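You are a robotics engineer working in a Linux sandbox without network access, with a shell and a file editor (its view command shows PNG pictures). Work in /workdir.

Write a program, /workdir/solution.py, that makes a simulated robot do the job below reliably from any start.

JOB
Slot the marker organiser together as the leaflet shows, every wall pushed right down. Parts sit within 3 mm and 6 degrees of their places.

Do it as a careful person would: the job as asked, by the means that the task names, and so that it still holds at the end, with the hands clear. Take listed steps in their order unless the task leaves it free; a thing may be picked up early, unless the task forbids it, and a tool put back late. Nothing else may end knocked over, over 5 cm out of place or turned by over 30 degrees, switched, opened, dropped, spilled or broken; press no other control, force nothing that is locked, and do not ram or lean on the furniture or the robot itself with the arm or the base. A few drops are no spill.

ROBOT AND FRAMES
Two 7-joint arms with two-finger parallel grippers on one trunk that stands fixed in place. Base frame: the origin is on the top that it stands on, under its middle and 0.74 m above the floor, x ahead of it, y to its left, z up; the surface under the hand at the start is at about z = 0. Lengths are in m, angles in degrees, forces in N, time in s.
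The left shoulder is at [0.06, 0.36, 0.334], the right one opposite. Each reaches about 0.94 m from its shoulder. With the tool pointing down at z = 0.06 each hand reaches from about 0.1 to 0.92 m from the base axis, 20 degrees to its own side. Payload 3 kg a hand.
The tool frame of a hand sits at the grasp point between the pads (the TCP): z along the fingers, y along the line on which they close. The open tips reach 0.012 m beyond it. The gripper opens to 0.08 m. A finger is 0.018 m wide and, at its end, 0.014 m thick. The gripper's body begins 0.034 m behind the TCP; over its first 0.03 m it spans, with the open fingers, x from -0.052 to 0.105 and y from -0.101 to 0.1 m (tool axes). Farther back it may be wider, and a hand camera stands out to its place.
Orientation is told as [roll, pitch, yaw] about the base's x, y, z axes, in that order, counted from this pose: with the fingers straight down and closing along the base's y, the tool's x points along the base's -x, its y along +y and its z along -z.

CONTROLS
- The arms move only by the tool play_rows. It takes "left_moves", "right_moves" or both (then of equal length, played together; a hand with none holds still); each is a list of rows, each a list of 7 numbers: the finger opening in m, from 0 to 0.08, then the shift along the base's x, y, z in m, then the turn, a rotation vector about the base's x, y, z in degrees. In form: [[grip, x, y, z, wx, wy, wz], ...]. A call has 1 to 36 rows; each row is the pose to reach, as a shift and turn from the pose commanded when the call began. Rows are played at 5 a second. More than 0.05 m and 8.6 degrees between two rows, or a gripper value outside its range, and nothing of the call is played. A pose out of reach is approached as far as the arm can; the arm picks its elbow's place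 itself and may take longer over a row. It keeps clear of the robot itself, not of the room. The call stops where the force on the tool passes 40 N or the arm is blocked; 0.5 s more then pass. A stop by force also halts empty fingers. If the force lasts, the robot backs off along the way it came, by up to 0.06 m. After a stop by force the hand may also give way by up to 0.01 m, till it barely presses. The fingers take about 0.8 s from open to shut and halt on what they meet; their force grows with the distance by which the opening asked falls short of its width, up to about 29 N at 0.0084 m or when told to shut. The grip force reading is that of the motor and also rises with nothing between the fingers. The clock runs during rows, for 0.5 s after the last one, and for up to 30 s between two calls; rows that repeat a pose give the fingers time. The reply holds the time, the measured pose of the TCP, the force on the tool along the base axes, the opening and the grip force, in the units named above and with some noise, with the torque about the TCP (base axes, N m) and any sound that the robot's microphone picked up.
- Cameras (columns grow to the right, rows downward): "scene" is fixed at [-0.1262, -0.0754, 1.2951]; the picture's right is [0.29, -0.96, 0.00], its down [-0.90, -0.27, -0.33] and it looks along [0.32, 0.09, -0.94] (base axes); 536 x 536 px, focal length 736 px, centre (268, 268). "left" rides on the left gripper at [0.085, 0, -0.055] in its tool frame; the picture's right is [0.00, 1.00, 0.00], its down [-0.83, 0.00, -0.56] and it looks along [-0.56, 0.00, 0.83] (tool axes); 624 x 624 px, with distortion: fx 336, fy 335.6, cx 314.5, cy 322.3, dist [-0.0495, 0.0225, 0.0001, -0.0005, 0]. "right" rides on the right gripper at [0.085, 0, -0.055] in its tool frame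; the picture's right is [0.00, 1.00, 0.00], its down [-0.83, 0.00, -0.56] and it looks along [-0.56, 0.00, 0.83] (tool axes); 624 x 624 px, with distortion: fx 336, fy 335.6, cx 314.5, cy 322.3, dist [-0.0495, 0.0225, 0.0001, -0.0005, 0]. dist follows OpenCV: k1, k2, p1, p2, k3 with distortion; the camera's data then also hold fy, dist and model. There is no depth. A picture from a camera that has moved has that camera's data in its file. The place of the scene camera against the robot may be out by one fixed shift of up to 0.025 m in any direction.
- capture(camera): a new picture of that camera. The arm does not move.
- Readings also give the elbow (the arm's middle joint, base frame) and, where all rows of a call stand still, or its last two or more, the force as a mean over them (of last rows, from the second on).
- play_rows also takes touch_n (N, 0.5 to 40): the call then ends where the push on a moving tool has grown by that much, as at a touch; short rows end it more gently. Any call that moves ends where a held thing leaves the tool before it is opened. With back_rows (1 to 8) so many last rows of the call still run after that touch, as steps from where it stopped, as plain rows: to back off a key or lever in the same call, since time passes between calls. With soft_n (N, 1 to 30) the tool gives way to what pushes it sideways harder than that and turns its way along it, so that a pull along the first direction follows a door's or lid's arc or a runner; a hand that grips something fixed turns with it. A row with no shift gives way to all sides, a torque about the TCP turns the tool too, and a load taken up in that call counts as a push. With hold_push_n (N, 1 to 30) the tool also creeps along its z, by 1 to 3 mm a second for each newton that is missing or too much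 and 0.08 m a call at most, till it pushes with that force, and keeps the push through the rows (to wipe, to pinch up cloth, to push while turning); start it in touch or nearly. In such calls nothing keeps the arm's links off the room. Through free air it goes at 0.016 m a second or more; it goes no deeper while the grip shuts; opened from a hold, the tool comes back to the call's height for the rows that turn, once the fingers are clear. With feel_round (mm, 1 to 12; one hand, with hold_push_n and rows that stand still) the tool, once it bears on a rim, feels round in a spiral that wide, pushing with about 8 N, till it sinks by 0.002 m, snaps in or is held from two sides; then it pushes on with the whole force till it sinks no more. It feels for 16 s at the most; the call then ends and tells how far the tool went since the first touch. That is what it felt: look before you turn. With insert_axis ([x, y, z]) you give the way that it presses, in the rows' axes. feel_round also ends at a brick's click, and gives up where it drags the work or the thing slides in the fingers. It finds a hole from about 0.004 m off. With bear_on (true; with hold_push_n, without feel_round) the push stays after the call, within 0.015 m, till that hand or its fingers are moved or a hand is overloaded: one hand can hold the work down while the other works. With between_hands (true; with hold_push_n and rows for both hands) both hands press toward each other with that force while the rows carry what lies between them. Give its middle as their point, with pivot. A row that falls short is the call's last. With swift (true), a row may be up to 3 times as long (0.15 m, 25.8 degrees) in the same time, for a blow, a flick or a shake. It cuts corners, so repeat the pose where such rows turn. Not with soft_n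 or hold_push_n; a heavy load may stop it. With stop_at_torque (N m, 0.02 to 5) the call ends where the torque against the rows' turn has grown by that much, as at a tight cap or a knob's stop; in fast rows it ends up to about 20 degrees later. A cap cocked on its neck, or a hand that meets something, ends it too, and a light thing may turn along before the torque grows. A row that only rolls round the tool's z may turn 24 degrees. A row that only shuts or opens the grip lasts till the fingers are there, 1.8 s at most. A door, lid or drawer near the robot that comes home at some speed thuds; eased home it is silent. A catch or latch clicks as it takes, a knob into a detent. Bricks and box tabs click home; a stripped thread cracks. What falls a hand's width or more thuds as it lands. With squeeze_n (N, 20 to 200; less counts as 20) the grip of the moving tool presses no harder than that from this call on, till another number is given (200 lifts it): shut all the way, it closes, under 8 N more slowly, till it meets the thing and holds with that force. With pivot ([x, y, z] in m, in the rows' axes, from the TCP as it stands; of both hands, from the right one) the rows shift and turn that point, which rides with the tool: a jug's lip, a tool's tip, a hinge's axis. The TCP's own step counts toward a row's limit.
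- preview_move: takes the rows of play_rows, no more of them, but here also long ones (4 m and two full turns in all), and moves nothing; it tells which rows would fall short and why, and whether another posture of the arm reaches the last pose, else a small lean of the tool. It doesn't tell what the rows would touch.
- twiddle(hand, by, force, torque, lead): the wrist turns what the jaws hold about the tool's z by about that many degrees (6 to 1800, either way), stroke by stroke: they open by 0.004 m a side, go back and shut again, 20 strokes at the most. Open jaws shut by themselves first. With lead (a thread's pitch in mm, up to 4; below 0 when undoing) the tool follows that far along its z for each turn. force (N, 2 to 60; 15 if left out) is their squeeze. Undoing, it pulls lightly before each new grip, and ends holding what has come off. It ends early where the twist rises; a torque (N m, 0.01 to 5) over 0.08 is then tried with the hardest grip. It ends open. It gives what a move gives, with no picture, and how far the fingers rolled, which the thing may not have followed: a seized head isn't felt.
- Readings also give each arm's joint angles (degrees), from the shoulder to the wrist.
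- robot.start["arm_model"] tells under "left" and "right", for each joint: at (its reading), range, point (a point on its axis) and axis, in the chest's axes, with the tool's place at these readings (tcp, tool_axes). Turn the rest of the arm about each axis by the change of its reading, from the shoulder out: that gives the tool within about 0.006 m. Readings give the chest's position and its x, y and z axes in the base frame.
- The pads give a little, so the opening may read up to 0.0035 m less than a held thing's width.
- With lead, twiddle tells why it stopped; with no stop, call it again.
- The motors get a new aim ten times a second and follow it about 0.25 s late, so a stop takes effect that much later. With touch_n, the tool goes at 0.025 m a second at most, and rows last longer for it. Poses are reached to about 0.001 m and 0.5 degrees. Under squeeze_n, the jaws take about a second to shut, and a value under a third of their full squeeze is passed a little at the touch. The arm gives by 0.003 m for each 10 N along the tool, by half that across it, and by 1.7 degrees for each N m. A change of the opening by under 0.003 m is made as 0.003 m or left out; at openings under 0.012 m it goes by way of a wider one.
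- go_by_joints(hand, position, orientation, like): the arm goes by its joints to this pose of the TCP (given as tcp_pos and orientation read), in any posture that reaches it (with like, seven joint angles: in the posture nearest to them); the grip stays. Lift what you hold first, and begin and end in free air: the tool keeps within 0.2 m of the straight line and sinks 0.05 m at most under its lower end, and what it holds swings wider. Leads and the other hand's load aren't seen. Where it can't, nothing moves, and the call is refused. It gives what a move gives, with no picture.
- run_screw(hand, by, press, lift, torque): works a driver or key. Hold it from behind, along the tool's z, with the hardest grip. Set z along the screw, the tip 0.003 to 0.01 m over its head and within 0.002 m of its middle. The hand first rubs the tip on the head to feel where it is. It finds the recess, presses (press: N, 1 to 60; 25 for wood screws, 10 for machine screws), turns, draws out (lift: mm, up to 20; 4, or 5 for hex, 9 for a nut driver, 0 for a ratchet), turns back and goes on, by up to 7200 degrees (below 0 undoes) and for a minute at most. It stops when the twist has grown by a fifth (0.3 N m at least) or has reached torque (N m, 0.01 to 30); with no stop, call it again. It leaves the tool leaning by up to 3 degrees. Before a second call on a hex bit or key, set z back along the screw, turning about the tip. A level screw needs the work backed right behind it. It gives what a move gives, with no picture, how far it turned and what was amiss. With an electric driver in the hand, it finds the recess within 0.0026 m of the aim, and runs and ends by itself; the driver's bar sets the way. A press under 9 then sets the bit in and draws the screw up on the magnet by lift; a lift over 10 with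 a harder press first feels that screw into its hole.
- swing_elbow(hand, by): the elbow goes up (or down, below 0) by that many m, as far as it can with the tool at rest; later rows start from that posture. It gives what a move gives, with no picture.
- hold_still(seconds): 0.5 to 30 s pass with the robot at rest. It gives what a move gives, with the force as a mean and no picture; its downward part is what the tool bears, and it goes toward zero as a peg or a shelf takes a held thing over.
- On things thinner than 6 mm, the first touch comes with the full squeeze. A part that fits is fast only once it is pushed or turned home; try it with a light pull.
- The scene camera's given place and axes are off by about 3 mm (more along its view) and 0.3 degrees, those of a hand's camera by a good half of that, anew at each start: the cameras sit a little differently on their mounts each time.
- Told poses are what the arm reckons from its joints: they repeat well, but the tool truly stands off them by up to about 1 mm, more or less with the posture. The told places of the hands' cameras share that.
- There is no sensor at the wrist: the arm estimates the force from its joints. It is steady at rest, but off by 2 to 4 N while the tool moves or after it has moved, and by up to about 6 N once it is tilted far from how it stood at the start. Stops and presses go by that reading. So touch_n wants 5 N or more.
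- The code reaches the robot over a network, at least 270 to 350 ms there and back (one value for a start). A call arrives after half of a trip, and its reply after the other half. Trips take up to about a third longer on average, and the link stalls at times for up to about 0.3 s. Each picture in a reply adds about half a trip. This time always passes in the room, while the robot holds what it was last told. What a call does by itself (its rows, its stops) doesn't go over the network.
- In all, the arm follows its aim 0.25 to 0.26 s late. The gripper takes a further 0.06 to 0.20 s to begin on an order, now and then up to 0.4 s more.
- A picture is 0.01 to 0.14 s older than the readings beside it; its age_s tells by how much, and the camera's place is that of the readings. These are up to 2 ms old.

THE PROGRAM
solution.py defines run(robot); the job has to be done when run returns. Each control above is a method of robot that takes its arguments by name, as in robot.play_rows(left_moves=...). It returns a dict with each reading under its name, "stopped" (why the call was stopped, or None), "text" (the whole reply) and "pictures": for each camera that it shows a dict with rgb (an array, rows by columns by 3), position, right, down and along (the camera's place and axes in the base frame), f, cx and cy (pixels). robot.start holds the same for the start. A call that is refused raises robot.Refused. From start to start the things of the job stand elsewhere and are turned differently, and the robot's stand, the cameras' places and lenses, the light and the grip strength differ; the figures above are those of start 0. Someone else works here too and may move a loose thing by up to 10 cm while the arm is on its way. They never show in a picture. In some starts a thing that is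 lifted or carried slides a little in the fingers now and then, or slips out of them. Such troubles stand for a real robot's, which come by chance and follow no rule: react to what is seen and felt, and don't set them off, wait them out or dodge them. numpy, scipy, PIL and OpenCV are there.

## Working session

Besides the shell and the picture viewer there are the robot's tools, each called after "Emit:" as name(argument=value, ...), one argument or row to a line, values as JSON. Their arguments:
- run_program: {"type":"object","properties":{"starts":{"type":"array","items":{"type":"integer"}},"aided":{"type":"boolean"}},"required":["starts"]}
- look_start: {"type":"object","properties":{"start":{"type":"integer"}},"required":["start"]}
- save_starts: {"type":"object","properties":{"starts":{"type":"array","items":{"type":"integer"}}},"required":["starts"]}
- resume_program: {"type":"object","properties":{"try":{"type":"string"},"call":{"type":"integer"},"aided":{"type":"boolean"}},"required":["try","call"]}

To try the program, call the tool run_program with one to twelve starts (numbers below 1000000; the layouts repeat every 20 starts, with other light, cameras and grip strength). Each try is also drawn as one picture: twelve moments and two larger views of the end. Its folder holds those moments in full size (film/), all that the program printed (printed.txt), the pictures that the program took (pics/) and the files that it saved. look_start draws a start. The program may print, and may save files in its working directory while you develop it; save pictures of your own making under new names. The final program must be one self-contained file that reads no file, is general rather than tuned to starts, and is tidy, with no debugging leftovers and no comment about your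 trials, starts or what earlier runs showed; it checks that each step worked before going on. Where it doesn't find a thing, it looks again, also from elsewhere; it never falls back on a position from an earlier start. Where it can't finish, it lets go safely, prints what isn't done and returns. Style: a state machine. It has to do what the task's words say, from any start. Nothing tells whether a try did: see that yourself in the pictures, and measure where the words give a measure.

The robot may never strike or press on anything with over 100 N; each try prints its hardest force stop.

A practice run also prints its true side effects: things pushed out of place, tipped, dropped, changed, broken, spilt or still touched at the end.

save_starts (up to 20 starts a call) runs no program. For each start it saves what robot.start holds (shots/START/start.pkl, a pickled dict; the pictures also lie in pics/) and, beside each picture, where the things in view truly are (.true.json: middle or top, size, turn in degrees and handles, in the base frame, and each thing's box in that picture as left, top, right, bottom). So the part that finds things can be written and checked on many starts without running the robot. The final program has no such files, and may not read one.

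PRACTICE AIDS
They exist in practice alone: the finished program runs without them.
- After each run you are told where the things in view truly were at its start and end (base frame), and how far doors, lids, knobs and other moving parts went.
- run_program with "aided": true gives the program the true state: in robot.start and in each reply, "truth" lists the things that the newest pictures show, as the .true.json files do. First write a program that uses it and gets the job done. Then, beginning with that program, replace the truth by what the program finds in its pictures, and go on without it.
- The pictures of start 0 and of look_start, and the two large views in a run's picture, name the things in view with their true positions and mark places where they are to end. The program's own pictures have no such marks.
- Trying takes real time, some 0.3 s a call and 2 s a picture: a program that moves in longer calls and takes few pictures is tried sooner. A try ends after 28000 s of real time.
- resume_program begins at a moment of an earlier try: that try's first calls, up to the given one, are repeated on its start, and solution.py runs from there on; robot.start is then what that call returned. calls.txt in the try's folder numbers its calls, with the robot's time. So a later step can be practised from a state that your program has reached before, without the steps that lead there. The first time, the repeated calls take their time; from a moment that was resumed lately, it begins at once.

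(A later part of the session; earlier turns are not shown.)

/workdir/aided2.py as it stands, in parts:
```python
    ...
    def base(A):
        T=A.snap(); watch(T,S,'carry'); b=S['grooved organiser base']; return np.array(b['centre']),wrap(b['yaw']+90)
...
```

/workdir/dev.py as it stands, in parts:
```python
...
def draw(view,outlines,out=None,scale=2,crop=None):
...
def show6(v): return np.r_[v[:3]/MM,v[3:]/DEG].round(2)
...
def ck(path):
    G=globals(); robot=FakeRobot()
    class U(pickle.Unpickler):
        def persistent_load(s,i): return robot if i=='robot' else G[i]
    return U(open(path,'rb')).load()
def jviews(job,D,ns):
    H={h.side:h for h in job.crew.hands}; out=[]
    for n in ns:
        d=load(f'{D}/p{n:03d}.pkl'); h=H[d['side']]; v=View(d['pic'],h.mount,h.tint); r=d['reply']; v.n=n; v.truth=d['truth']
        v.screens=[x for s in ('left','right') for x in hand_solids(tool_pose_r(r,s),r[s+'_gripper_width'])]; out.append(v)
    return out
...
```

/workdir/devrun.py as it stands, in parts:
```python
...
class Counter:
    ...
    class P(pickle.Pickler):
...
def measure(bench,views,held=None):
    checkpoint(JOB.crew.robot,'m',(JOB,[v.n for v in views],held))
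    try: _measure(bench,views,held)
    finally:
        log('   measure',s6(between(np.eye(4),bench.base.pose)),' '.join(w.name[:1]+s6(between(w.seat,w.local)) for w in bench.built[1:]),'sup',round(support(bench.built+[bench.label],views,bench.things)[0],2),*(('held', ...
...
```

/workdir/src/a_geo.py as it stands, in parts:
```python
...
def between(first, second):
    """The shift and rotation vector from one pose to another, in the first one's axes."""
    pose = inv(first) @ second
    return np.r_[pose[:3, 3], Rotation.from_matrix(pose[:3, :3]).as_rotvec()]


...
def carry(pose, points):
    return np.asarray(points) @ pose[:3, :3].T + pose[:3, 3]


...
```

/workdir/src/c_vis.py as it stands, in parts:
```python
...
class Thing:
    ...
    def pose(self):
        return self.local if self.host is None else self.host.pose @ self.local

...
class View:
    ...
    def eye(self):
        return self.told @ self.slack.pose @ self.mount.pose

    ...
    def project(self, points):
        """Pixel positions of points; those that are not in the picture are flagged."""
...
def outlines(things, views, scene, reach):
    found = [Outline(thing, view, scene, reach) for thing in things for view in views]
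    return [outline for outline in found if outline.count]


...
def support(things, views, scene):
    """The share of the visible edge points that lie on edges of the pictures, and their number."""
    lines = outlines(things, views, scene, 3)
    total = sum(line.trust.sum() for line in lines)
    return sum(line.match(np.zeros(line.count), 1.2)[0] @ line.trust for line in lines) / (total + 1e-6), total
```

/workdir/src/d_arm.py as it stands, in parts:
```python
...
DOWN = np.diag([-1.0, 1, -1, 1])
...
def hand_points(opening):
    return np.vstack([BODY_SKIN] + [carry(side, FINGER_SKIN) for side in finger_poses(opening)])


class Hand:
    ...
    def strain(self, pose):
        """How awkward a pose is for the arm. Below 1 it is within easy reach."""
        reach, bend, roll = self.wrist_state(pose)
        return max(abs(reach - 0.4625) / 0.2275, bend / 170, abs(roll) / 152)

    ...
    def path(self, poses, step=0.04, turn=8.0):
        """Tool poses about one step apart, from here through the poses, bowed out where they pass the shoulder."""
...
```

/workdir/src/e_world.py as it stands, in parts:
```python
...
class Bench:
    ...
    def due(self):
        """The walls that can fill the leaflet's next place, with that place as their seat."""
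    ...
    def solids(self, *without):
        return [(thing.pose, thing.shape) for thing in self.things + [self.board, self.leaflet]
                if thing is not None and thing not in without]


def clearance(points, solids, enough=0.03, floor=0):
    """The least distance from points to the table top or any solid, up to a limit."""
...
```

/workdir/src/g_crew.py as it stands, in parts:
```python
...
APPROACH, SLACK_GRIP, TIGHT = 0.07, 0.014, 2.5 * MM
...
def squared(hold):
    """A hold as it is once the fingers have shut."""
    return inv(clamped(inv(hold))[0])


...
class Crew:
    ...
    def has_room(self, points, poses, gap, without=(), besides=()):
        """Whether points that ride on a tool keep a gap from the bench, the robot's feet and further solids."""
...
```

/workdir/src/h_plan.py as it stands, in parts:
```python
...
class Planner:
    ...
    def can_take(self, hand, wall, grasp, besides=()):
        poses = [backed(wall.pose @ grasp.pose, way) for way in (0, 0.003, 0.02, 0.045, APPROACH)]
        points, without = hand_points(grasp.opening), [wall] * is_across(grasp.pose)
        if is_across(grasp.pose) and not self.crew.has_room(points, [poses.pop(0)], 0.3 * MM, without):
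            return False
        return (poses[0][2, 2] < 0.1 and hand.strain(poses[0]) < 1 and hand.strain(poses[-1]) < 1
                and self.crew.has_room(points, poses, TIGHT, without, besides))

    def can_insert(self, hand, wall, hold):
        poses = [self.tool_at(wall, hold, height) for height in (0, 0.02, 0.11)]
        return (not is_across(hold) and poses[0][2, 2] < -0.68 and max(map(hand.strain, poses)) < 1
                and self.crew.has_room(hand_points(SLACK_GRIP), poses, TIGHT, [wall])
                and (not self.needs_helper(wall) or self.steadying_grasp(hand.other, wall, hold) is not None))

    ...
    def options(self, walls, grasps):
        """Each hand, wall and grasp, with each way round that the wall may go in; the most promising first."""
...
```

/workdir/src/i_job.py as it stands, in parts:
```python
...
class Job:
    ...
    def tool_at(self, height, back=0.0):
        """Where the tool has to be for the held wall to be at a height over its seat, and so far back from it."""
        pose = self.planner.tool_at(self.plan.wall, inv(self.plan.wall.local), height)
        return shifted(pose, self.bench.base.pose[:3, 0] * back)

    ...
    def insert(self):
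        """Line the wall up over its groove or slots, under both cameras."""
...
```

```bash
cd /workdir; for r in 8 11 12 17; do echo "#### $r"; awk '/^== pick/{p=($5=="cross"||$0~/blue/&&n>4); n++} /^== (press|seat|straighten|pick|choose)/{if(n>4)print $2,$3,$4,$5} /measure/{if(n>4&&s)print} /^== /{s=($2=="seat"||$2=="straighten"||$2=="press"||$2=="thread")}' runs/036_start$r/log.txt | sed -E 's/   measure \[([^,]*),([^,]*),[^]]*\]/  \1 \2/; s/ ([broy])\[[^,]*,[^,]*,([^,]*),([^,]*),[^]]*\]/ \1\3/g; s/ c\[([^,]*),[^,]*,([^,]*),[^]]*\]/ c\2/g; s/sup [0-9.]*//' | tr '\n' '~' | sed -E 's/ *~  / : /g; s/~/\n/g' | grep -v '^choose' | head -${N:-34} | cut -c1-330; done
```

```text
#### 8
pick 337 right cross : 264.9 50.6 b-2.5 r-0.0 o-0.9 y-0.3  held [0.0,0.2,29.4,0.1,-0.3,-0.1] 0.52
seat 379 : 264.3 50.1 b-5.1 r-4.7 o-4.2 y-4.1  held [-0.6,0.1,12.3,-0.1,0.3,-0.2] 0.49
straighten 393 : 264.7 49.3 b-4.9 r-4.6 o-4.3 y-4.5  held [-0.3,0.0,12.9,-0.2,0.4,-0.1] 0.47 : 264.8 49.3 b-4.3 r-4.1 o-4.1 y-4.5  held [1.1,0.3,12.8,0.0,-0.4,0.1] 0.42 : 264.7 49.8 b-3.7 r-3.6 o-3.7 y-3.6 c13.6 
press 415 : 264.8 49.5 b-3.4 r-3.5 o-3.6 y-3.4 c14.1 : 265.0 49.7 b-3.0 r-2.5 o-2.6 y-2.9 c14.3 
press 437 : 264.6 49.6 b-3.2 r-2.5 o-2.8 y-3.1 c14.0 : 265.0 49.8 b-1.7 r-0.7 o-0.8 y-0.8 c-0.7 
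pick 464 right blue
seat 475  
straighten 475 : 264.5 50.1 r0.0 o-0.1 y-0.2 c-0.3  held [0.1,0.6,-0.2,-0.1,0.0,0.0] 0.73 : 264.6 49.7 b-0.5 r-0.3 o-0.4 y-0.4 c0.1 
pick 492 left cross : 264.0 49.6 b-1.6 r-0.2 o-0.6 y-0.0 c-0.0  held [-0.2,-0.0,30.4,0.1,-0.2,0.1] 0.65
seat 528 : 263.5 49.6 b-0.8 r-0.7 o-0.9 y-0.9 c0.5  held [-0.4,0.2,-0.7,-0.1,0.6,0.1] 0.71
straighten 542 : 263.4 50.9 b-1.2 r-0.6 o-0.7 y-0.7 c0.3 c-0.4 
pick 553 left cross : 262.6 50.4 b-1.2 r-0.0 o-0.2 y-0.3 c0.0 c-0.7  held [1.9,-0.1,30.9,-0.0,0.5,-0.2] 0.41
seat 589 : 264.0 50.5 b-1.0 r0.9 o-0.2 y-0.6 c0.1 c-0.6  held [-2.2,-0.2,18.4,-0.2,0.2,0.1] 0.53 : 263.2 52.9 b-1.0 r0.7 o-0.3 y-0.5 c0.5 c-0.6  held [-2.4,-0.1,19.1,0.1,0.6,0.3] 0.52 : 264.3 53.5 b-1.0 r0.9 o0.1 y-1.2 c0.1 c-0.6  held [-3.1,-0.2,19.1,-0.1,-0.1,0.1] 0.59 : 264.0 54.3 b-1.0 r0.7 o0.0 y-1.0 c0.7 c-0.6  held [-3.1,
straighten 626 : 268.2 55.1 b-0.9 r1.1 o0.1 y-0.7 c0.0 c-0.7 c19.6 
press 635 : 268.9 54.9 b-1.0 r0.8 o-0.3 y-1.7 c0.2 c-0.8 c19.2 : 270.1 54.7 b-0.2 r1.4 o0.1 y-0.7 c0.6 c-0.2 c18.9 
pick 657 left cross
seat 670 : 270.8 54.3 b-0.4 r1.2 o0.6 y-0.1 c0.4 c0.0  held [-1.9,0.1,19.6,-0.0,-0.5,0.4] 0.51 : 269.8 55.0 b-0.6 r1.2 o0.6 y-0.4 c0.6 c-0.3  held [-2.3,0.2,21.1,0.0,-0.3,0.2] 0.47 : 272.5 55.1 b-0.5 r0.7 o0.5 y-0.4 c0.2 c-0.3  held [-3.0,0.2,19.2,-0.1,-0.2,0.2] 0.51 : 271.5 57.0 b-0.5 r0.7 o0.5 y-0.5 c0.5 c-0.4  held [-3.2,0.1,
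straighten 707 : 274.6 57.9 b-0.6 r0.5 o0.1 y-1.0 c-0.0 c-0.7 c20.1 
press 717 : 275.7 57.5 b-0.8 r0.5 o-0.1 y-1.7 c-0.1 c-0.8 c20.5 : 276.2 57.6 b-0.3 r1.1 o-0.1 y-0.9 c0.3 c-0.4 c20.4 
pick 744 left cross
seat 757 : 272.7 57.9 b-0.7 r1.0 o0.1 y-0.7 c0.1 c-0.2  held [1.6,0.5,20.6,0.1,0.2,0.2] 0.45 : 272.1 59.6 b-0.7 r0.9 o0.1 y-0.7 c0.4 c-0.5  held [1.8,0.2,22.0,0.1,0.3,0.1] 0.41 : 269.7 60.5 b-0.7 r0.6 o-0.0 y-1.0 c0.1 c-0.3  held [2.3,0.2,20.6,-0.2,-0.0,0.1] 0.42 : 269.6 61.1 b-0.8 r0.4 o-0.1 y-1.0 c0.5 c-0.3  held [2.6,-0.0,22.
straighten 794 : 267.0 62.4 b-0.5 r0.6 o-0.2 y-1.0 c0.1 c-0.2 c20.8 
press 804 : 267.9 62.2 b-0.7 r0.7 o-0.3 y-1.7 c-0.1 c-0.6 c20.8 : 268.3 62.3 b-0.2 r1.4 o-0.2 y-0.9 c0.1 c-0.4 c20.6 
pick 830 left cross
seat 843 : 265.7 62.5 b-0.8 r0.6 o-0.0 y-0.9 c-0.2 c-0.2  held [1.6,0.3,20.9,-0.0,0.2,0.2] 0.44 : 265.0 63.0 b-0.8 r0.4 o-0.2 y-0.9 c0.3 c-0.4  held [1.8,0.3,22.7,0.0,0.3,0.1] 0.39 : 263.1 63.3 b-0.7 r0.4 o0.0 y-1.0 c-0.1 c-0.2  held [2.1,0.3,20.7,-0.1,0.1,0.2] 0.42 : 262.2 65.3 b-0.8 r0.4 o-0.0 y-1.0 c0.3 c-0.3  held [2.1,0.2,2
straighten 879 : 259.2 66.8 b-0.5 r0.4 o-0.0 y-0.9 c-0.1 c-0.2 c20.8 
press 889 : 260.2 66.7 b-0.6 r0.5 o-0.1 y-1.5 c-0.3 c-0.5 c21.2 : 260.8 66.8 b-0.0 r0.6 o-0.1 y-0.8 c0.1 c-0.1 c20.9 
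pick 914 left cross : 259.5 66.1 b-0.7 r0.6 o0.4 y-0.4 c0.2 c-0.1 c21.2  held [0.9,-0.3,30.5,-0.1,-0.1,-0.0] 0.62
seat 955 : 258.9 66.5 b-0.6 r-1.0 o-1.1 y-0.8 c0.5 c-0.1 c21.3  held [-0.1,0.2,-0.2,0.2,0.1,0.1] 0.74
straighten 971 : 259.2 67.0 b-0.7 r-1.0 o-1.1 y-0.6 c0.4 c0.1 c-0.1 c21.3 
#### 11
pick 231 right yellow
seat 251 : 315.3 -0.8 b0.2 r-0.2 o0.1  held [-0.3,0.0,-0.1,0.1,0.1,0.0] 0.63
straighten 260 : 314.6 -0.9 b0.2 r0.0 o0.2 y0.5 
pick 272 right cross : 314.3 -1.1 b-3.4 r-0.1 o-0.1 y-0.0  held [-0.2,-0.2,28.5,0.0,-0.1,0.1] 0.52
seat 315 : 314.9 -1.4 b-6.3 r-2.9 o-0.9 y-0.2  held [-1.2,-0.1,18.1,-0.0,0.2,-0.1] 0.47 : 313.7 -2.7 b-3.7 r-3.0 o-1.0 y-0.4  held [-0.4,0.0,23.7,-0.1,0.1,0.3] 0.48 : 313.4 -3.2 b-3.3 r-2.9 o-3.1 y-3.0  held [0.3,-0.3,12.2,-0.1,0.3,0.0] 0.46
straighten 342 : 313.2 -3.3 b-3.6 r-2.9 o-3.0 y-3.1  held [-0.0,-0.1,12.0,-0.0,0.2,0.0] 0.49 : 313.6 -2.9 b-2.9 r-2.6 o-2.8 y-3.0  held [0.3,-0.1,12.3,-0.1,0.1,0.0] 0.48 : 313.1 -3.1 b-2.7 r-2.3 o-2.4 y-2.6 c11.8 
press 364 : 312.9 -3.7 b-2.6 r-2.2 o-2.4 y-2.4 c12.4 : 313.9 -3.7 b-2.4 r-1.3 o-1.4 y-1.4 c-0.2 
pick 390 left blue
seat 401  
straighten 401 : 314.3 -3.7 r0.2 o0.1 y-0.2 c-0.3  held [0.1,-0.2,-0.1,-0.0,-0.1,0.1] 0.74 : 314.0 -3.3 b-0.0 r0.1 o-0.1 y-0.3 c0.0 
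pick 416 left cross : 314.4 -3.6 b-0.0 r0.6 o0.5 y-0.0 c-0.5  held [-0.4,-0.1,31.2,-0.2,0.6,-0.1] 0.68
seat 456 : 313.9 -3.5 b-1.1 r-0.9 o-1.2 y-1.3 c-0.4  held [0.0,-0.0,-0.8,0.2,0.1,0.1] 0.78
straighten 474 : 313.7 -4.1 b-1.2 r-1.0 o-1.2 y-1.3 c-0.4 c-0.2 
pick 483 left cross : 313.8 -3.7 b-1.3 r-1.1 o-1.4 y-1.5 c-0.2 c-0.6  held [-0.7,-0.0,30.6,-0.1,0.2,-0.1] 0.52
seat 520 : 313.7 -3.7 b-0.6 r-0.3 o-0.3 y-0.5 c-0.0 c-0.2  held [-0.5,-0.3,-0.1,-0.0,0.2,0.1] 0.5
straighten 533 : 313.4 -4.4 b-0.9 r-0.1 o0.0 y-0.1 c-0.2 c-0.2 c-0.2 
pick 543 left cross : 313.7 -4.1 b-0.4 r0.2 o0.0 y-0.0 c-0.4 c-0.4 c0.4  held [-0.2,-0.3,30.5,-0.3,0.1,-0.2] 0.56
seat 582 : 313.9 -4.0 b-0.4 r-0.1 o-0.5 y-0.8 c-0.4 c-0.4 c0.3  held [-0.3,0.1,0.1,0.0,0.1,0.3] 0.66
straighten 597 : 313.6 -4.7 b-0.4 r-0.1 o-0.4 y-0.5 c-0.3 c-0.4 c0.3 c0.0 
pick 608 left cross : 314.2 -3.7 b-0.4 r-0.1 o-0.7 y-0.9 c-0.3 c-0.4 c0.0 c-0.5  held [-1.0,-0.0,31.0,-0.2,0.9,-0.0] 0.64
seat 648 : 313.0 -3.7 b-0.3 r0.0 o-0.6 y-1.5 c-0.4 c-0.2 c-0.0 c-0.5  held [-4.2,-0.2,22.2,-0.1,4.2,0.1] 0.71 : 312.6 -1.7 b-0.2 r0.1 o-0.4 y-1.3 c-0.1 c0.2 c-0.1 c-0.9  held [-4.4,-0.3,23.0,0.1,4.4,0.3] 0.65 : 312.4 -1.2 b-0.4 r0.0 o-0.5 y-2.0 c-0.2 c-0.1 c-0.1 c0.0  held [-4.6,0.1,21.3,-0.0,3.1,0.0] 0.7 : 312.1 0.1 b-0.4 r0.1 
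straighten 686 : 313.6 -0.9 b-0.5 r-0.3 o-0.6 y-1.4 c21.4 c-0.4 c-0.0 c-0.1 c-0.2 
press 695 : 313.6 -0.8 b-0.4 r0.0 o-0.2 y-0.9 c21.9 c-0.7 c-0.3 c-0.2 c0.0 : 314.5 -1.1 b-0.4 r0.9 o0.8 y0.6 c-1.0 c-0.6 c-0.5 c-0.2 c0.1 
#### 12
pick 241 right cross : 314.0 150.3 b-2.9 r0.2 o0.3 y-0.1  held [0.2,-0.1,29.3,-0.1,-0.2,0.1] 0.58
seat 282 : 314.6 150.3 b-5.7 r-1.5 o-0.5 y-2.4  held [-1.1,-0.2,17.2,0.0,0.1,-0.1] 0.56
straighten 294 : 315.2 150.5 b-4.5 r-1.6 o-0.5 y-2.6  held [-0.3,-0.2,18.2,-0.0,0.5,-0.0] 0.53 : 314.7 150.0 b-4.2 r-1.5 o-0.5 y-2.5 c18.3 
press 309 : 315.1 150.4 b-4.2 r-1.5 o-0.5 y-2.7 c18.4 : 314.9 150.7 b-4.0 r-1.3 o-0.4 y-2.4 c20.0 
press 332 : 314.5 150.6 b-3.9 r-1.2 o-0.3 y-2.6 c19.5 : 315.0 151.0 b-5.3 r-1.9 o-2.0 y-2.3 c17.7 
pick 355 right cross
seat 365 : 315.5 151.3 b-3.9 r-3.4 o-3.3 y-3.5  held [-0.9,0.2,0.5,0.1,-1.3,-0.1] 0.6
straighten 385 : 315.8 150.4 b0.7 r0.7 o-0.4 y0.2  held [0.5,0.6,-0.5,-0.0,0.2,-0.1] 0.58 : 316.5 150.6 b0.6 r0.5 o0.6 y0.5 c-0.8 
pick 401 right cross : 316.1 150.6 b0.3 r0.9 o0.4 y0.6 c-0.4  held [-0.5,-0.1,29.6,-0.1,0.4,0.0] 0.6
seat 436 : 315.9 150.5 b-0.8 r-0.9 o-1.0 y-0.9 c-0.6  held [0.1,0.2,-1.7,0.1,0.0,-0.0] 0.64
straighten 451 : 316.2 150.4 b-1.0 r-0.9 o-0.9 y-0.8 c-0.7 c-1.5 
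pick 460 right cross : 316.3 150.4 b-1.0 r-0.6 o-0.3 y-0.3 c-0.7 c-0.8  held [-1.2,-0.1,30.3,-0.1,0.3,-0.1] 0.73
seat 496 : 316.0 150.5 b-0.8 r-0.9 o-0.9 y-1.1 c-0.6 c-0.6  held [-0.2,0.0,-1.2,0.1,0.0,-0.0] 0.78
straighten 510 : 315.9 150.4 b-0.8 r-0.8 o-0.7 y-0.7 c-0.5 c-0.4 c-0.5 
pick 519 right cross : 316.0 150.1 b-0.8 r-0.5 o-0.6 y-0.9 c-0.4 c-0.5 c-0.2  held [-0.3,-0.1,29.4,-0.2,0.8,0.1] 0.66
seat 558 : 316.0 149.7 b-0.7 r-0.6 o-0.6 y0.0 c-0.3 c-0.6 c-0.0  held [-0.6,-0.2,17.4,-0.0,0.7,0.0] 0.74
straighten 570 : 315.6 149.9 b-0.7 r-0.6 o-0.5 y0.3 c17.9 c-0.5 c-0.5 c0.1 
press 579 : 315.8 150.1 b-0.9 r-0.7 o-0.6 y0.3 c18.5 c-0.6 c-0.1 c-0.5 : 316.8 150.7 b-0.9 r-0.7 o-0.5 y-0.3 c-0.9 c-0.5 c-0.2 c-0.4 
pick 607 left cross : 316.5 150.1 b-0.8 r-0.6 o-0.5 y-0.1 c-0.0 c-0.3 c-0.2 c-0.0  held [0.0,-0.3,29.5,-0.1,0.2,-0.0] 0.65
seat 643 : 316.9 150.2 b-0.8 r-0.8 o-0.7 y-0.7 c0.0 c0.0 c-0.6 c-0.1  held [-0.6,-0.1,-2.0,-0.1,-0.1,0.0] 0.71
straighten 656 : 315.8 150.5 b-0.7 r-0.5 o-0.4 y-0.6 c-0.0 c-0.3 c-1.6 c-0.6 c-0.2 
#### 17
pick 223 right cross : 314.9 0.1 b-2.8 r0.0 o-0.5 y-0.2  held [0.1,-0.3,28.7,0.0,-0.1,0.1] 0.54
seat 265 : 315.7 -0.1 b-5.9 r-2.7 o-1.4 y-0.5  held [-1.1,-0.1,17.3,-0.1,0.0,-0.0] 0.52
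straighten 275 : 315.7 -0.5 b-4.7 r-2.6 o-1.4 y-0.8  held [1.0,0.0,18.1,0.0,-0.1,0.1] 0.45 : 315.2 0.2 b-4.5 r-2.4 o-1.1 y-0.4 c18.2 
press 291 : 315.4 -0.1 b-4.5 r-2.4 o-1.2 y-0.7 c19.4 : 315.6 0.3 b-5.8 r-2.9 o-2.6 y-2.3 c17.6 
pick 314 left cross
seat 328 : 314.3 -0.2 b-3.2 r-2.4 o-2.2 y-1.9  held [-1.0,0.5,17.2,0.0,0.0,0.2] 0.45
straighten 339 : 315.2 0.3 b-2.0 r-1.2 o-1.3 y-1.2  held [0.1,-0.1,17.7,0.2,-0.3,0.0] 0.46 : 315.6 1.0 b-1.9 r-1.2 o-1.2 y-0.9 c17.8 
press 356 : 316.3 0.9 b-2.0 r-1.4 o-1.4 y-1.3 c17.3 : 317.0 0.9 b0.1 r0.4 o0.5 y0.3 c-0.8 
pick 381 left cross : 316.1 0.5 b0.3 r1.2 o1.0 y0.3 c-0.5  held [-0.5,0.2,31.0,0.1,0.6,-0.2] 0.64
seat 423 : 315.3 0.7 b0.2 r1.1 o0.9 y-0.8 c-0.5  held [1.0,0.2,20.8,-0.1,0.7,-0.1] 0.59 : 313.8 2.6 b0.3 r1.0 o0.8 y-1.0 c0.0  held [0.1,-0.0,22.2,0.2,1.4,-0.1] 0.61 : 312.1 2.9 b0.2 r0.8 o0.7 y-1.0 c-0.4  held [-3.1,0.2,21.4,0.1,1.7,-0.2] 0.7 : 310.8 4.7 b0.1 r0.5 o0.3 y-1.6 c0.4  held [-2.9,0.1,24.0,0.7,1.9,-0.2] 0.66 : 313.4 
straighten 460 : 313.2 4.6 b0.1 r0.5 o0.4 y-1.1 c-0.5 c20.5 
press 469 : 314.0 5.0 b0.0 r0.3 o0.3 y-1.3 c-0.4 c19.2 : 314.1 5.1 b0.1 r0.5 o0.5 y-0.8 c-0.4 c18.7 
pick 492 left cross
seat 504 : 315.5 5.4 b0.1 r0.1 o0.4 y-0.7 c-0.3  held [-2.7,0.1,19.9,-0.0,-0.1,0.1] 0.7 : 315.0 7.9 b-0.1 r-0.3 o-0.0 y-1.1 c-0.7  held [-3.3,-1.0,21.4,0.2,-0.2,-0.0] 0.67 : 317.4 8.6 b0.2 r0.5 o-0.1 y-0.6 c-1.1  held [-3.0,-0.6,19.1,-0.0,-0.3,0.1] 0.69 : 316.6 10.4 b-0.0 r0.2 o-0.3 y-0.9 c-1.0  held [-3.4,-0.6,20.5,0.2,-0.4,-0.
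straighten 540 : 319.3 12.2 b0.4 r0.4 o0.1 y-0.2 c-1.5 c19.1 
press 551 : 319.8 11.4 b0.3 r0.3 o-0.0 y-0.2 c-1.1 c18.7 : 320.3 11.2 b0.5 r0.6 o0.3 y0.1 c-0.6 c18.6 
pick 575 left cross
seat 587 : 321.2 13.0 b0.2 r0.6 o0.2 y-0.6 c-0.9  held [-2.8,-0.2,19.2,-0.0,-0.1,-0.1] 0.69 : 321.0 15.6 b-0.1 r0.2 o-0.2 y-0.8 c1.6  held [-3.3,-2.2,23.6,0.4,-0.3,-0.3] 0.65 : 322.9 18.2 b-0.1 r0.6 o-0.7 y-0.8 c0.8  held [-4.0,-0.9,20.1,0.2,-0.0,-0.1] 0.66 : 323.2 19.3 b-0.2 r0.3 o-0.7 y-1.3 c1.0  held [-3.9,-1.3,23.1,0.4,-0.3,
straighten 625 : 326.2 23.0 b0.1 r0.9 o-0.4 y-0.8 c-0.5 c20.1 
press 636 : 326.0 22.4 b0.6 r1.5 o0.4 y0.1 c-0.0 c20.0 
press 648 : 326.7 21.5 b0.2 r0.9 o-0.3 y-0.8 c-0.3 c19.7 : 326.9 21.4 b0.1 r0.8 o-0.3 y-0.8 c-0.3 c18.6 
pick 673 left cross
seat 686 : 328.1 23.4 b0.2 r0.6 o-0.3 y-0.8 c-0.9  held [-2.9,-0.0,19.3,0.2,-0.1,0.0] 0.66 : 328.4 24.4 b-0.3 r0.1 o-0.6 y-1.2 c1.1  held [-3.9,-0.9,24.9,0.3,-0.1,-0.3] 0.6 : 330.1 26.0 b-0.2 r0.4 o-0.9 y-1.1 c-0.1  held [-3.8,-0.5,19.6,0.1,-0.2,-0.2] 0.65 : 329.6 27.5 b-0.3 r0.3 o-0.9 y-1.7 c-0.1  held [-3.8,-0.4,24.0,0.5,-0.3,
straighten 722 : 332.7 30.2 b0.6 r1.0 o0.2 y0.0 c-0.7 c19.5 
press 733 : 333.3 29.6 b0.6 r0.8 o-0.1 y-0.2 c-0.2 c19.6 : 333.3 29.8 b0.6 r0.9 o0.2 y-0.0 c-0.0 c19.8 
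pick 755 left cross : 332.8 29.5 b0.3 r1.2 o0.6 y-0.2 c-0.1 c19.2  held [-0.3,-0.2,30.3,0.1,0.4,0.1] 0.55
seat 791 : 332.1 29.8 b0.2 r-0.4 o-0.1 y-0.5 c-0.3 c20.2  held [0.1,0.2,-1.4,0.1,-0.1,0.1] 0.67
straighten 808 : 331.9 30.9 b0.1 r-0.5 o-0.1 y-0.5 c-1.4 c-0.5 c19.3 
```

```bash
cd /workdir; cat > my/t_c.py <<'E'
import sys; sys.path.insert(0,'/workdir')
from dev import *
ims=[]
for a in sys.argv[1:]:
    D,n=a.split(':'); D='runs/'+D; job,ns,held=ck(f'{D}/ck_{int(n):03d}_m.ck'); B=job.bench; V=jviews(job,D,ns)
    W=held or job.plan.wall
    print(a,'before',show6(between(B.base.pose@W.seat,W.pose)))
    try: measure(B,V,held)
    except Trouble as e: print(e)
    print('  after',show6(between(B.base.pose@W.seat,W.pose)),[np.round(support([W],[v],B.things),2) for v in V],'base',B.base.pose[:3,3]*1000,[show6(between(np.eye(4),v.slack.pose)) for v in V])
    row=[]
    for v in V:
        S=3; im=draw(v,outlines([W],[v],B.things,3),scale=S); uv,ok=v.project(carry(W.pose,W.points)); c=(624-uv[ok].mean(0))*S
        x,y=np.clip(c-320,0,624*S-640).astype(int); row.append(im[y:y+640,x:x+640])
    ims.append(np.hstack(row))
cv2.imwrite('my/c.png',np.vstack(ims))
E
python3 my/t_c.py 036_start8:589 036_start8:757
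```

```text
036_start8:589 before [ 0.24  0.02 30.78  0.01  0.25 -0.19]
  after [ 2.08 -0.1  31.01 -0.    0.54 -0.22] [array([ 0.73, 93.9 ]), array([  0.15, 119.67])] base [262.5   50.43   9.4 ] [array([ 0.1 ,  0.27,  0.7 , -0.05,  0.01,  0.04]), array([ 0.51, -0.49, -0.24,  0.03,  0.3 ,  0.22])]
036_start8:757 before [-0.1  -0.38 20.52 -0.   -0.15  0.18]
  after [ 1.47 -0.06 20.57 -0.   -0.05  0.16] [array([ 0.84, 72.  ]), array([ 0.12, 95.75])] base [274.55  57.3    9.24] [array([-0.4 , -0.66, -0.11, -0.09, -0.01, -0.02]), array([ 1.12, -0.62, -0.7 ,  0.06,  0.18,  0.1 ])]
```

View /workdir/my/c.png

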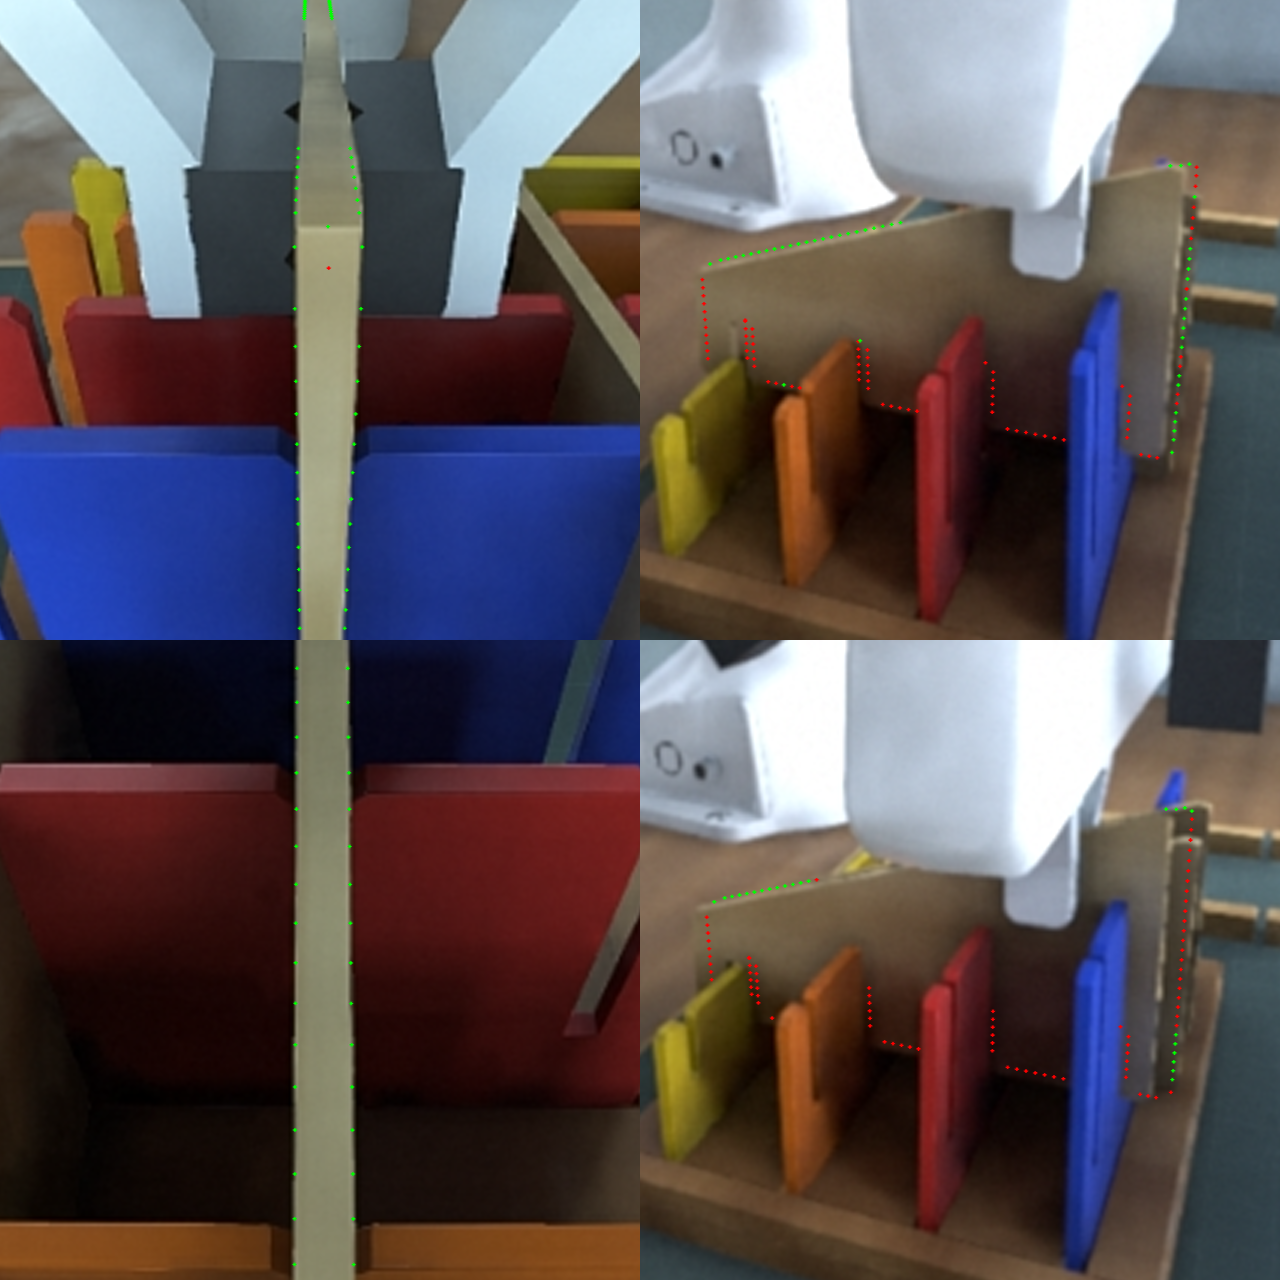

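```bash
cd /workdir; awk '{ if ($1 ~ /^[0-9]+$/) n=$1; if (n>=196 && n<=203) print }' runs/036_start8/log.txt | cut -c1-330; awk '{ if ($1 ~ /^[0-9]+$/) n=$1; if (n>=292 && n<=296) print }' runs/036_start8/log.txt | cut -c1-200; cat > my/t_d.py <<'E'
import sys; sys.path.insert(0,'/workdir')
from dev import *
job=ck(sys.argv[1]); B=job.bench; P=job.planner; walls=[w for w in B.due() if w.local is not None]
for w in walls: print(w.name,show6(between(np.eye(4),w.pose)))
print('base',show6(between(np.eye(4),B.base.pose)))
t=time.time(); O=P.options(walls,top_grasps); print(len(O),time.time()-t)
n=0
for hand,wall,g,way in O:
    hold=squared(way@g.pose); a=P.can_take(hand,wall,g)
    if a:
        poses=[P.tool_at(wall,hold,h) for h in (0,.02,.11)]
        print(hand.side,show6(between(np.eye(4),g.pose@DOWN)),way[0,0].round(),'ins',P.can_insert(hand,wall,hold),np.round([hand.strain(p) for p in poses],2),P.crew.has_room(hand_points(SLACK_GRIP),poses,TIGHT,[wall]),round(clearance(carry(poses[0],hand_points(SLACK_GRIP)),B.solids(wall))*1000,1))
        n+=1
        if n>14: break
E
python3 my/t_d.py runs/036_start8/ck_197_choose.ck
```

```text
196 cap right
197 cap left
   measure [264.7,51.0,9.0,0.0,-0.0,-0.1] b[0.1,0.0,0.2,-0.1,0.0,0.0] r[0.1,0.1,0.2,0.0,0.1,-0.1] o[0.0,0.0,0.2,-1.5,0.1,-0.0] sup 0.67
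   cpu 2.7
== choose 197
198 l 7 t=376.6 [0.3885, 0.2946, 0.3993] [-3.5, -14.9, -112.0] F [-0.8, -0.6, -0.2] M [0.02, -0.09, 0.01] w 0.0799 [11, -36, -6, 142, 10, 82, -108]  
199 l 7 t=378.9 [0.4501, 0.4201, 0.58] [-0.4, -0.1, -99.8] F [-0.4, -0.5, -0.7] M [-0.02, -0.12, -0.08] w 0.0799 [3, -26, -8, 108, -4, 98, -105]  
200 r 10 t=381.7 [0.3532, -0.199, 0.3751] [0.0, 0.1, 137.6] F [0.3, -1.5, 0.0] M [0.11, 0.01, -0.05] w 0.0799 [33, -41, -4, 150, -3, 71, -106]  
201 r 9 t=384.5 [0.4498, -0.4206, 0.58] [-0.2, 0.2, 99.8] F [-0.3, -0.9, 0.1] M [-0.04, -0.09, 0.02] w 0.0799 [17, -28, -18, 108, -8, 98, -100]  
202 r swing_elbow t=385.6 [0.4498, -0.4204, 0.58] [-0.2, 0.2, 99.8] F [-0.3, -0.9, 0.2] M [-0.04, -0.08, 0.02] w 0.0799 [17, -28, -18, 108, -8, 98, -100]  
!! there is no way to take the yellow
   cpu 147.3
== recover 202
   cpu 0.0
== look_again 202
203 l 7 t=417.8 [0.3848, 0.2683, 0.4268] [-2.2, -8.0, -114.9] F [-1.1, 1.1, 1.1] M [-0.31, -0.17, 0.0] w 0.0799 [12, -38, 0, 140, 7, 83, -105]  
292 r 9 t=647.4 [0.4504, -0.4202, 0.5797] [0.2, -0.3, 100.2] F [1.0, -0.7, 0.0] M [-0.06, 0.05, -0.02] w 0.0799 [38, -32, -31, 107, -16, 101, -92]  
293 r swing_elbow t=649.3 [0.4504, -0.4197, 0.5795] [0.2, -0.2, 100.2] F [0.1, -2.4, 1.1] M [0.11, 0.03, 0.0] w 0.0799 [5, -26, -10, 108, -4, 98, -105]  
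   cpu 8.3
== choose 293
294 preview ['right'] every row is in reach
   cpu 1.8
== pick 294 right yellow [78.0,-0.0,47.0,0.0,0.0,-0.0]
295 r 9 t=662.6 [0.4025, -0.1513, 0.4225] [-0.1, -0.3, 96.6] F [0.6, -1.7, 1.7] M [0.04, -0.07, 0.0] w 0.0138 [14, -30, 15, 134, 8, 75, -72]  
296 r 8 t=665.8 [0.3544, 0.1156, 0.2644] [-0.1, 0.0, 93.1] F [1.0, -1.7, 0.7] M [0.0, 0.08, -0.06] w 0.0138 [22, 8, 37, 121, -6, 53, -31]  
yellow [311.07 272.84   9.67  -0.06   0.31 -90.12]
base [264.73  50.97   9.04   0.    -0.01  -0.12]
984 0.7549779415130615
right [  0.   0.  38.   0.   0. 180.] -1.0 ins False [0.48 0.49 0.49] False -1.9
right [  0.   0.  42.   0.   0. 180.] -1.0 ins False [0.48 0.49 0.49] False -1.2
right [  0.   0.  38.   0.   0. 180.] 1.0 ins False [1.01 1.01 1.01] False -1.9
right [-18.   0.  38.   0.   0. 180.] -1.0 ins False [0.4  0.42 0.42] False -1.9
right [ 18.   0.  38.   0.   0. 180.] -1.0 ins False [0.55 0.56 0.57] False -1.8
right [  0.     0.    38.    17.25   0.   179.17] -1.0 ins False [0.6  0.62 0.66] False -1.8
right [  0.     0.    38.   -17.25  -0.   179.17] -1.0 ins False [0.32 0.33 0.32] False -1.9
right [  0.   0.  45.   0.   0. 180.] -1.0 ins False [0.48 0.49 0.49] False 1.8
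right [  0.   0.  42.   0.   0. 180.] 1.0 ins False [1.01 1.01 1.01] False -1.2
right [ 18.   0.  38.   0.   0. 180.] 1.0 ins False [1.01 1.01 1.01] False -1.9
right [-18.   0.  42.   0.   0. 180.] -1.0 ins False [0.41 0.42 0.42] False -1.2
right [ 18.   0.  42.   0.   0. 180.] -1.0 ins False [0.55 0.57 0.57] False -1.2
right [  0.   0.  47.   0.   0. 180.] -1.0 ins False [0.48 0.5  0.49] False 2.4
right [-18.   0.  38.   0.   0. 180.] 1.0 ins False [1.02 1.02 1.02] False -1.8
right [  0.     0.    38.    17.25   0.   179.17] 1.0 ins False [0.98 0.98 0.99] False -1.9
```

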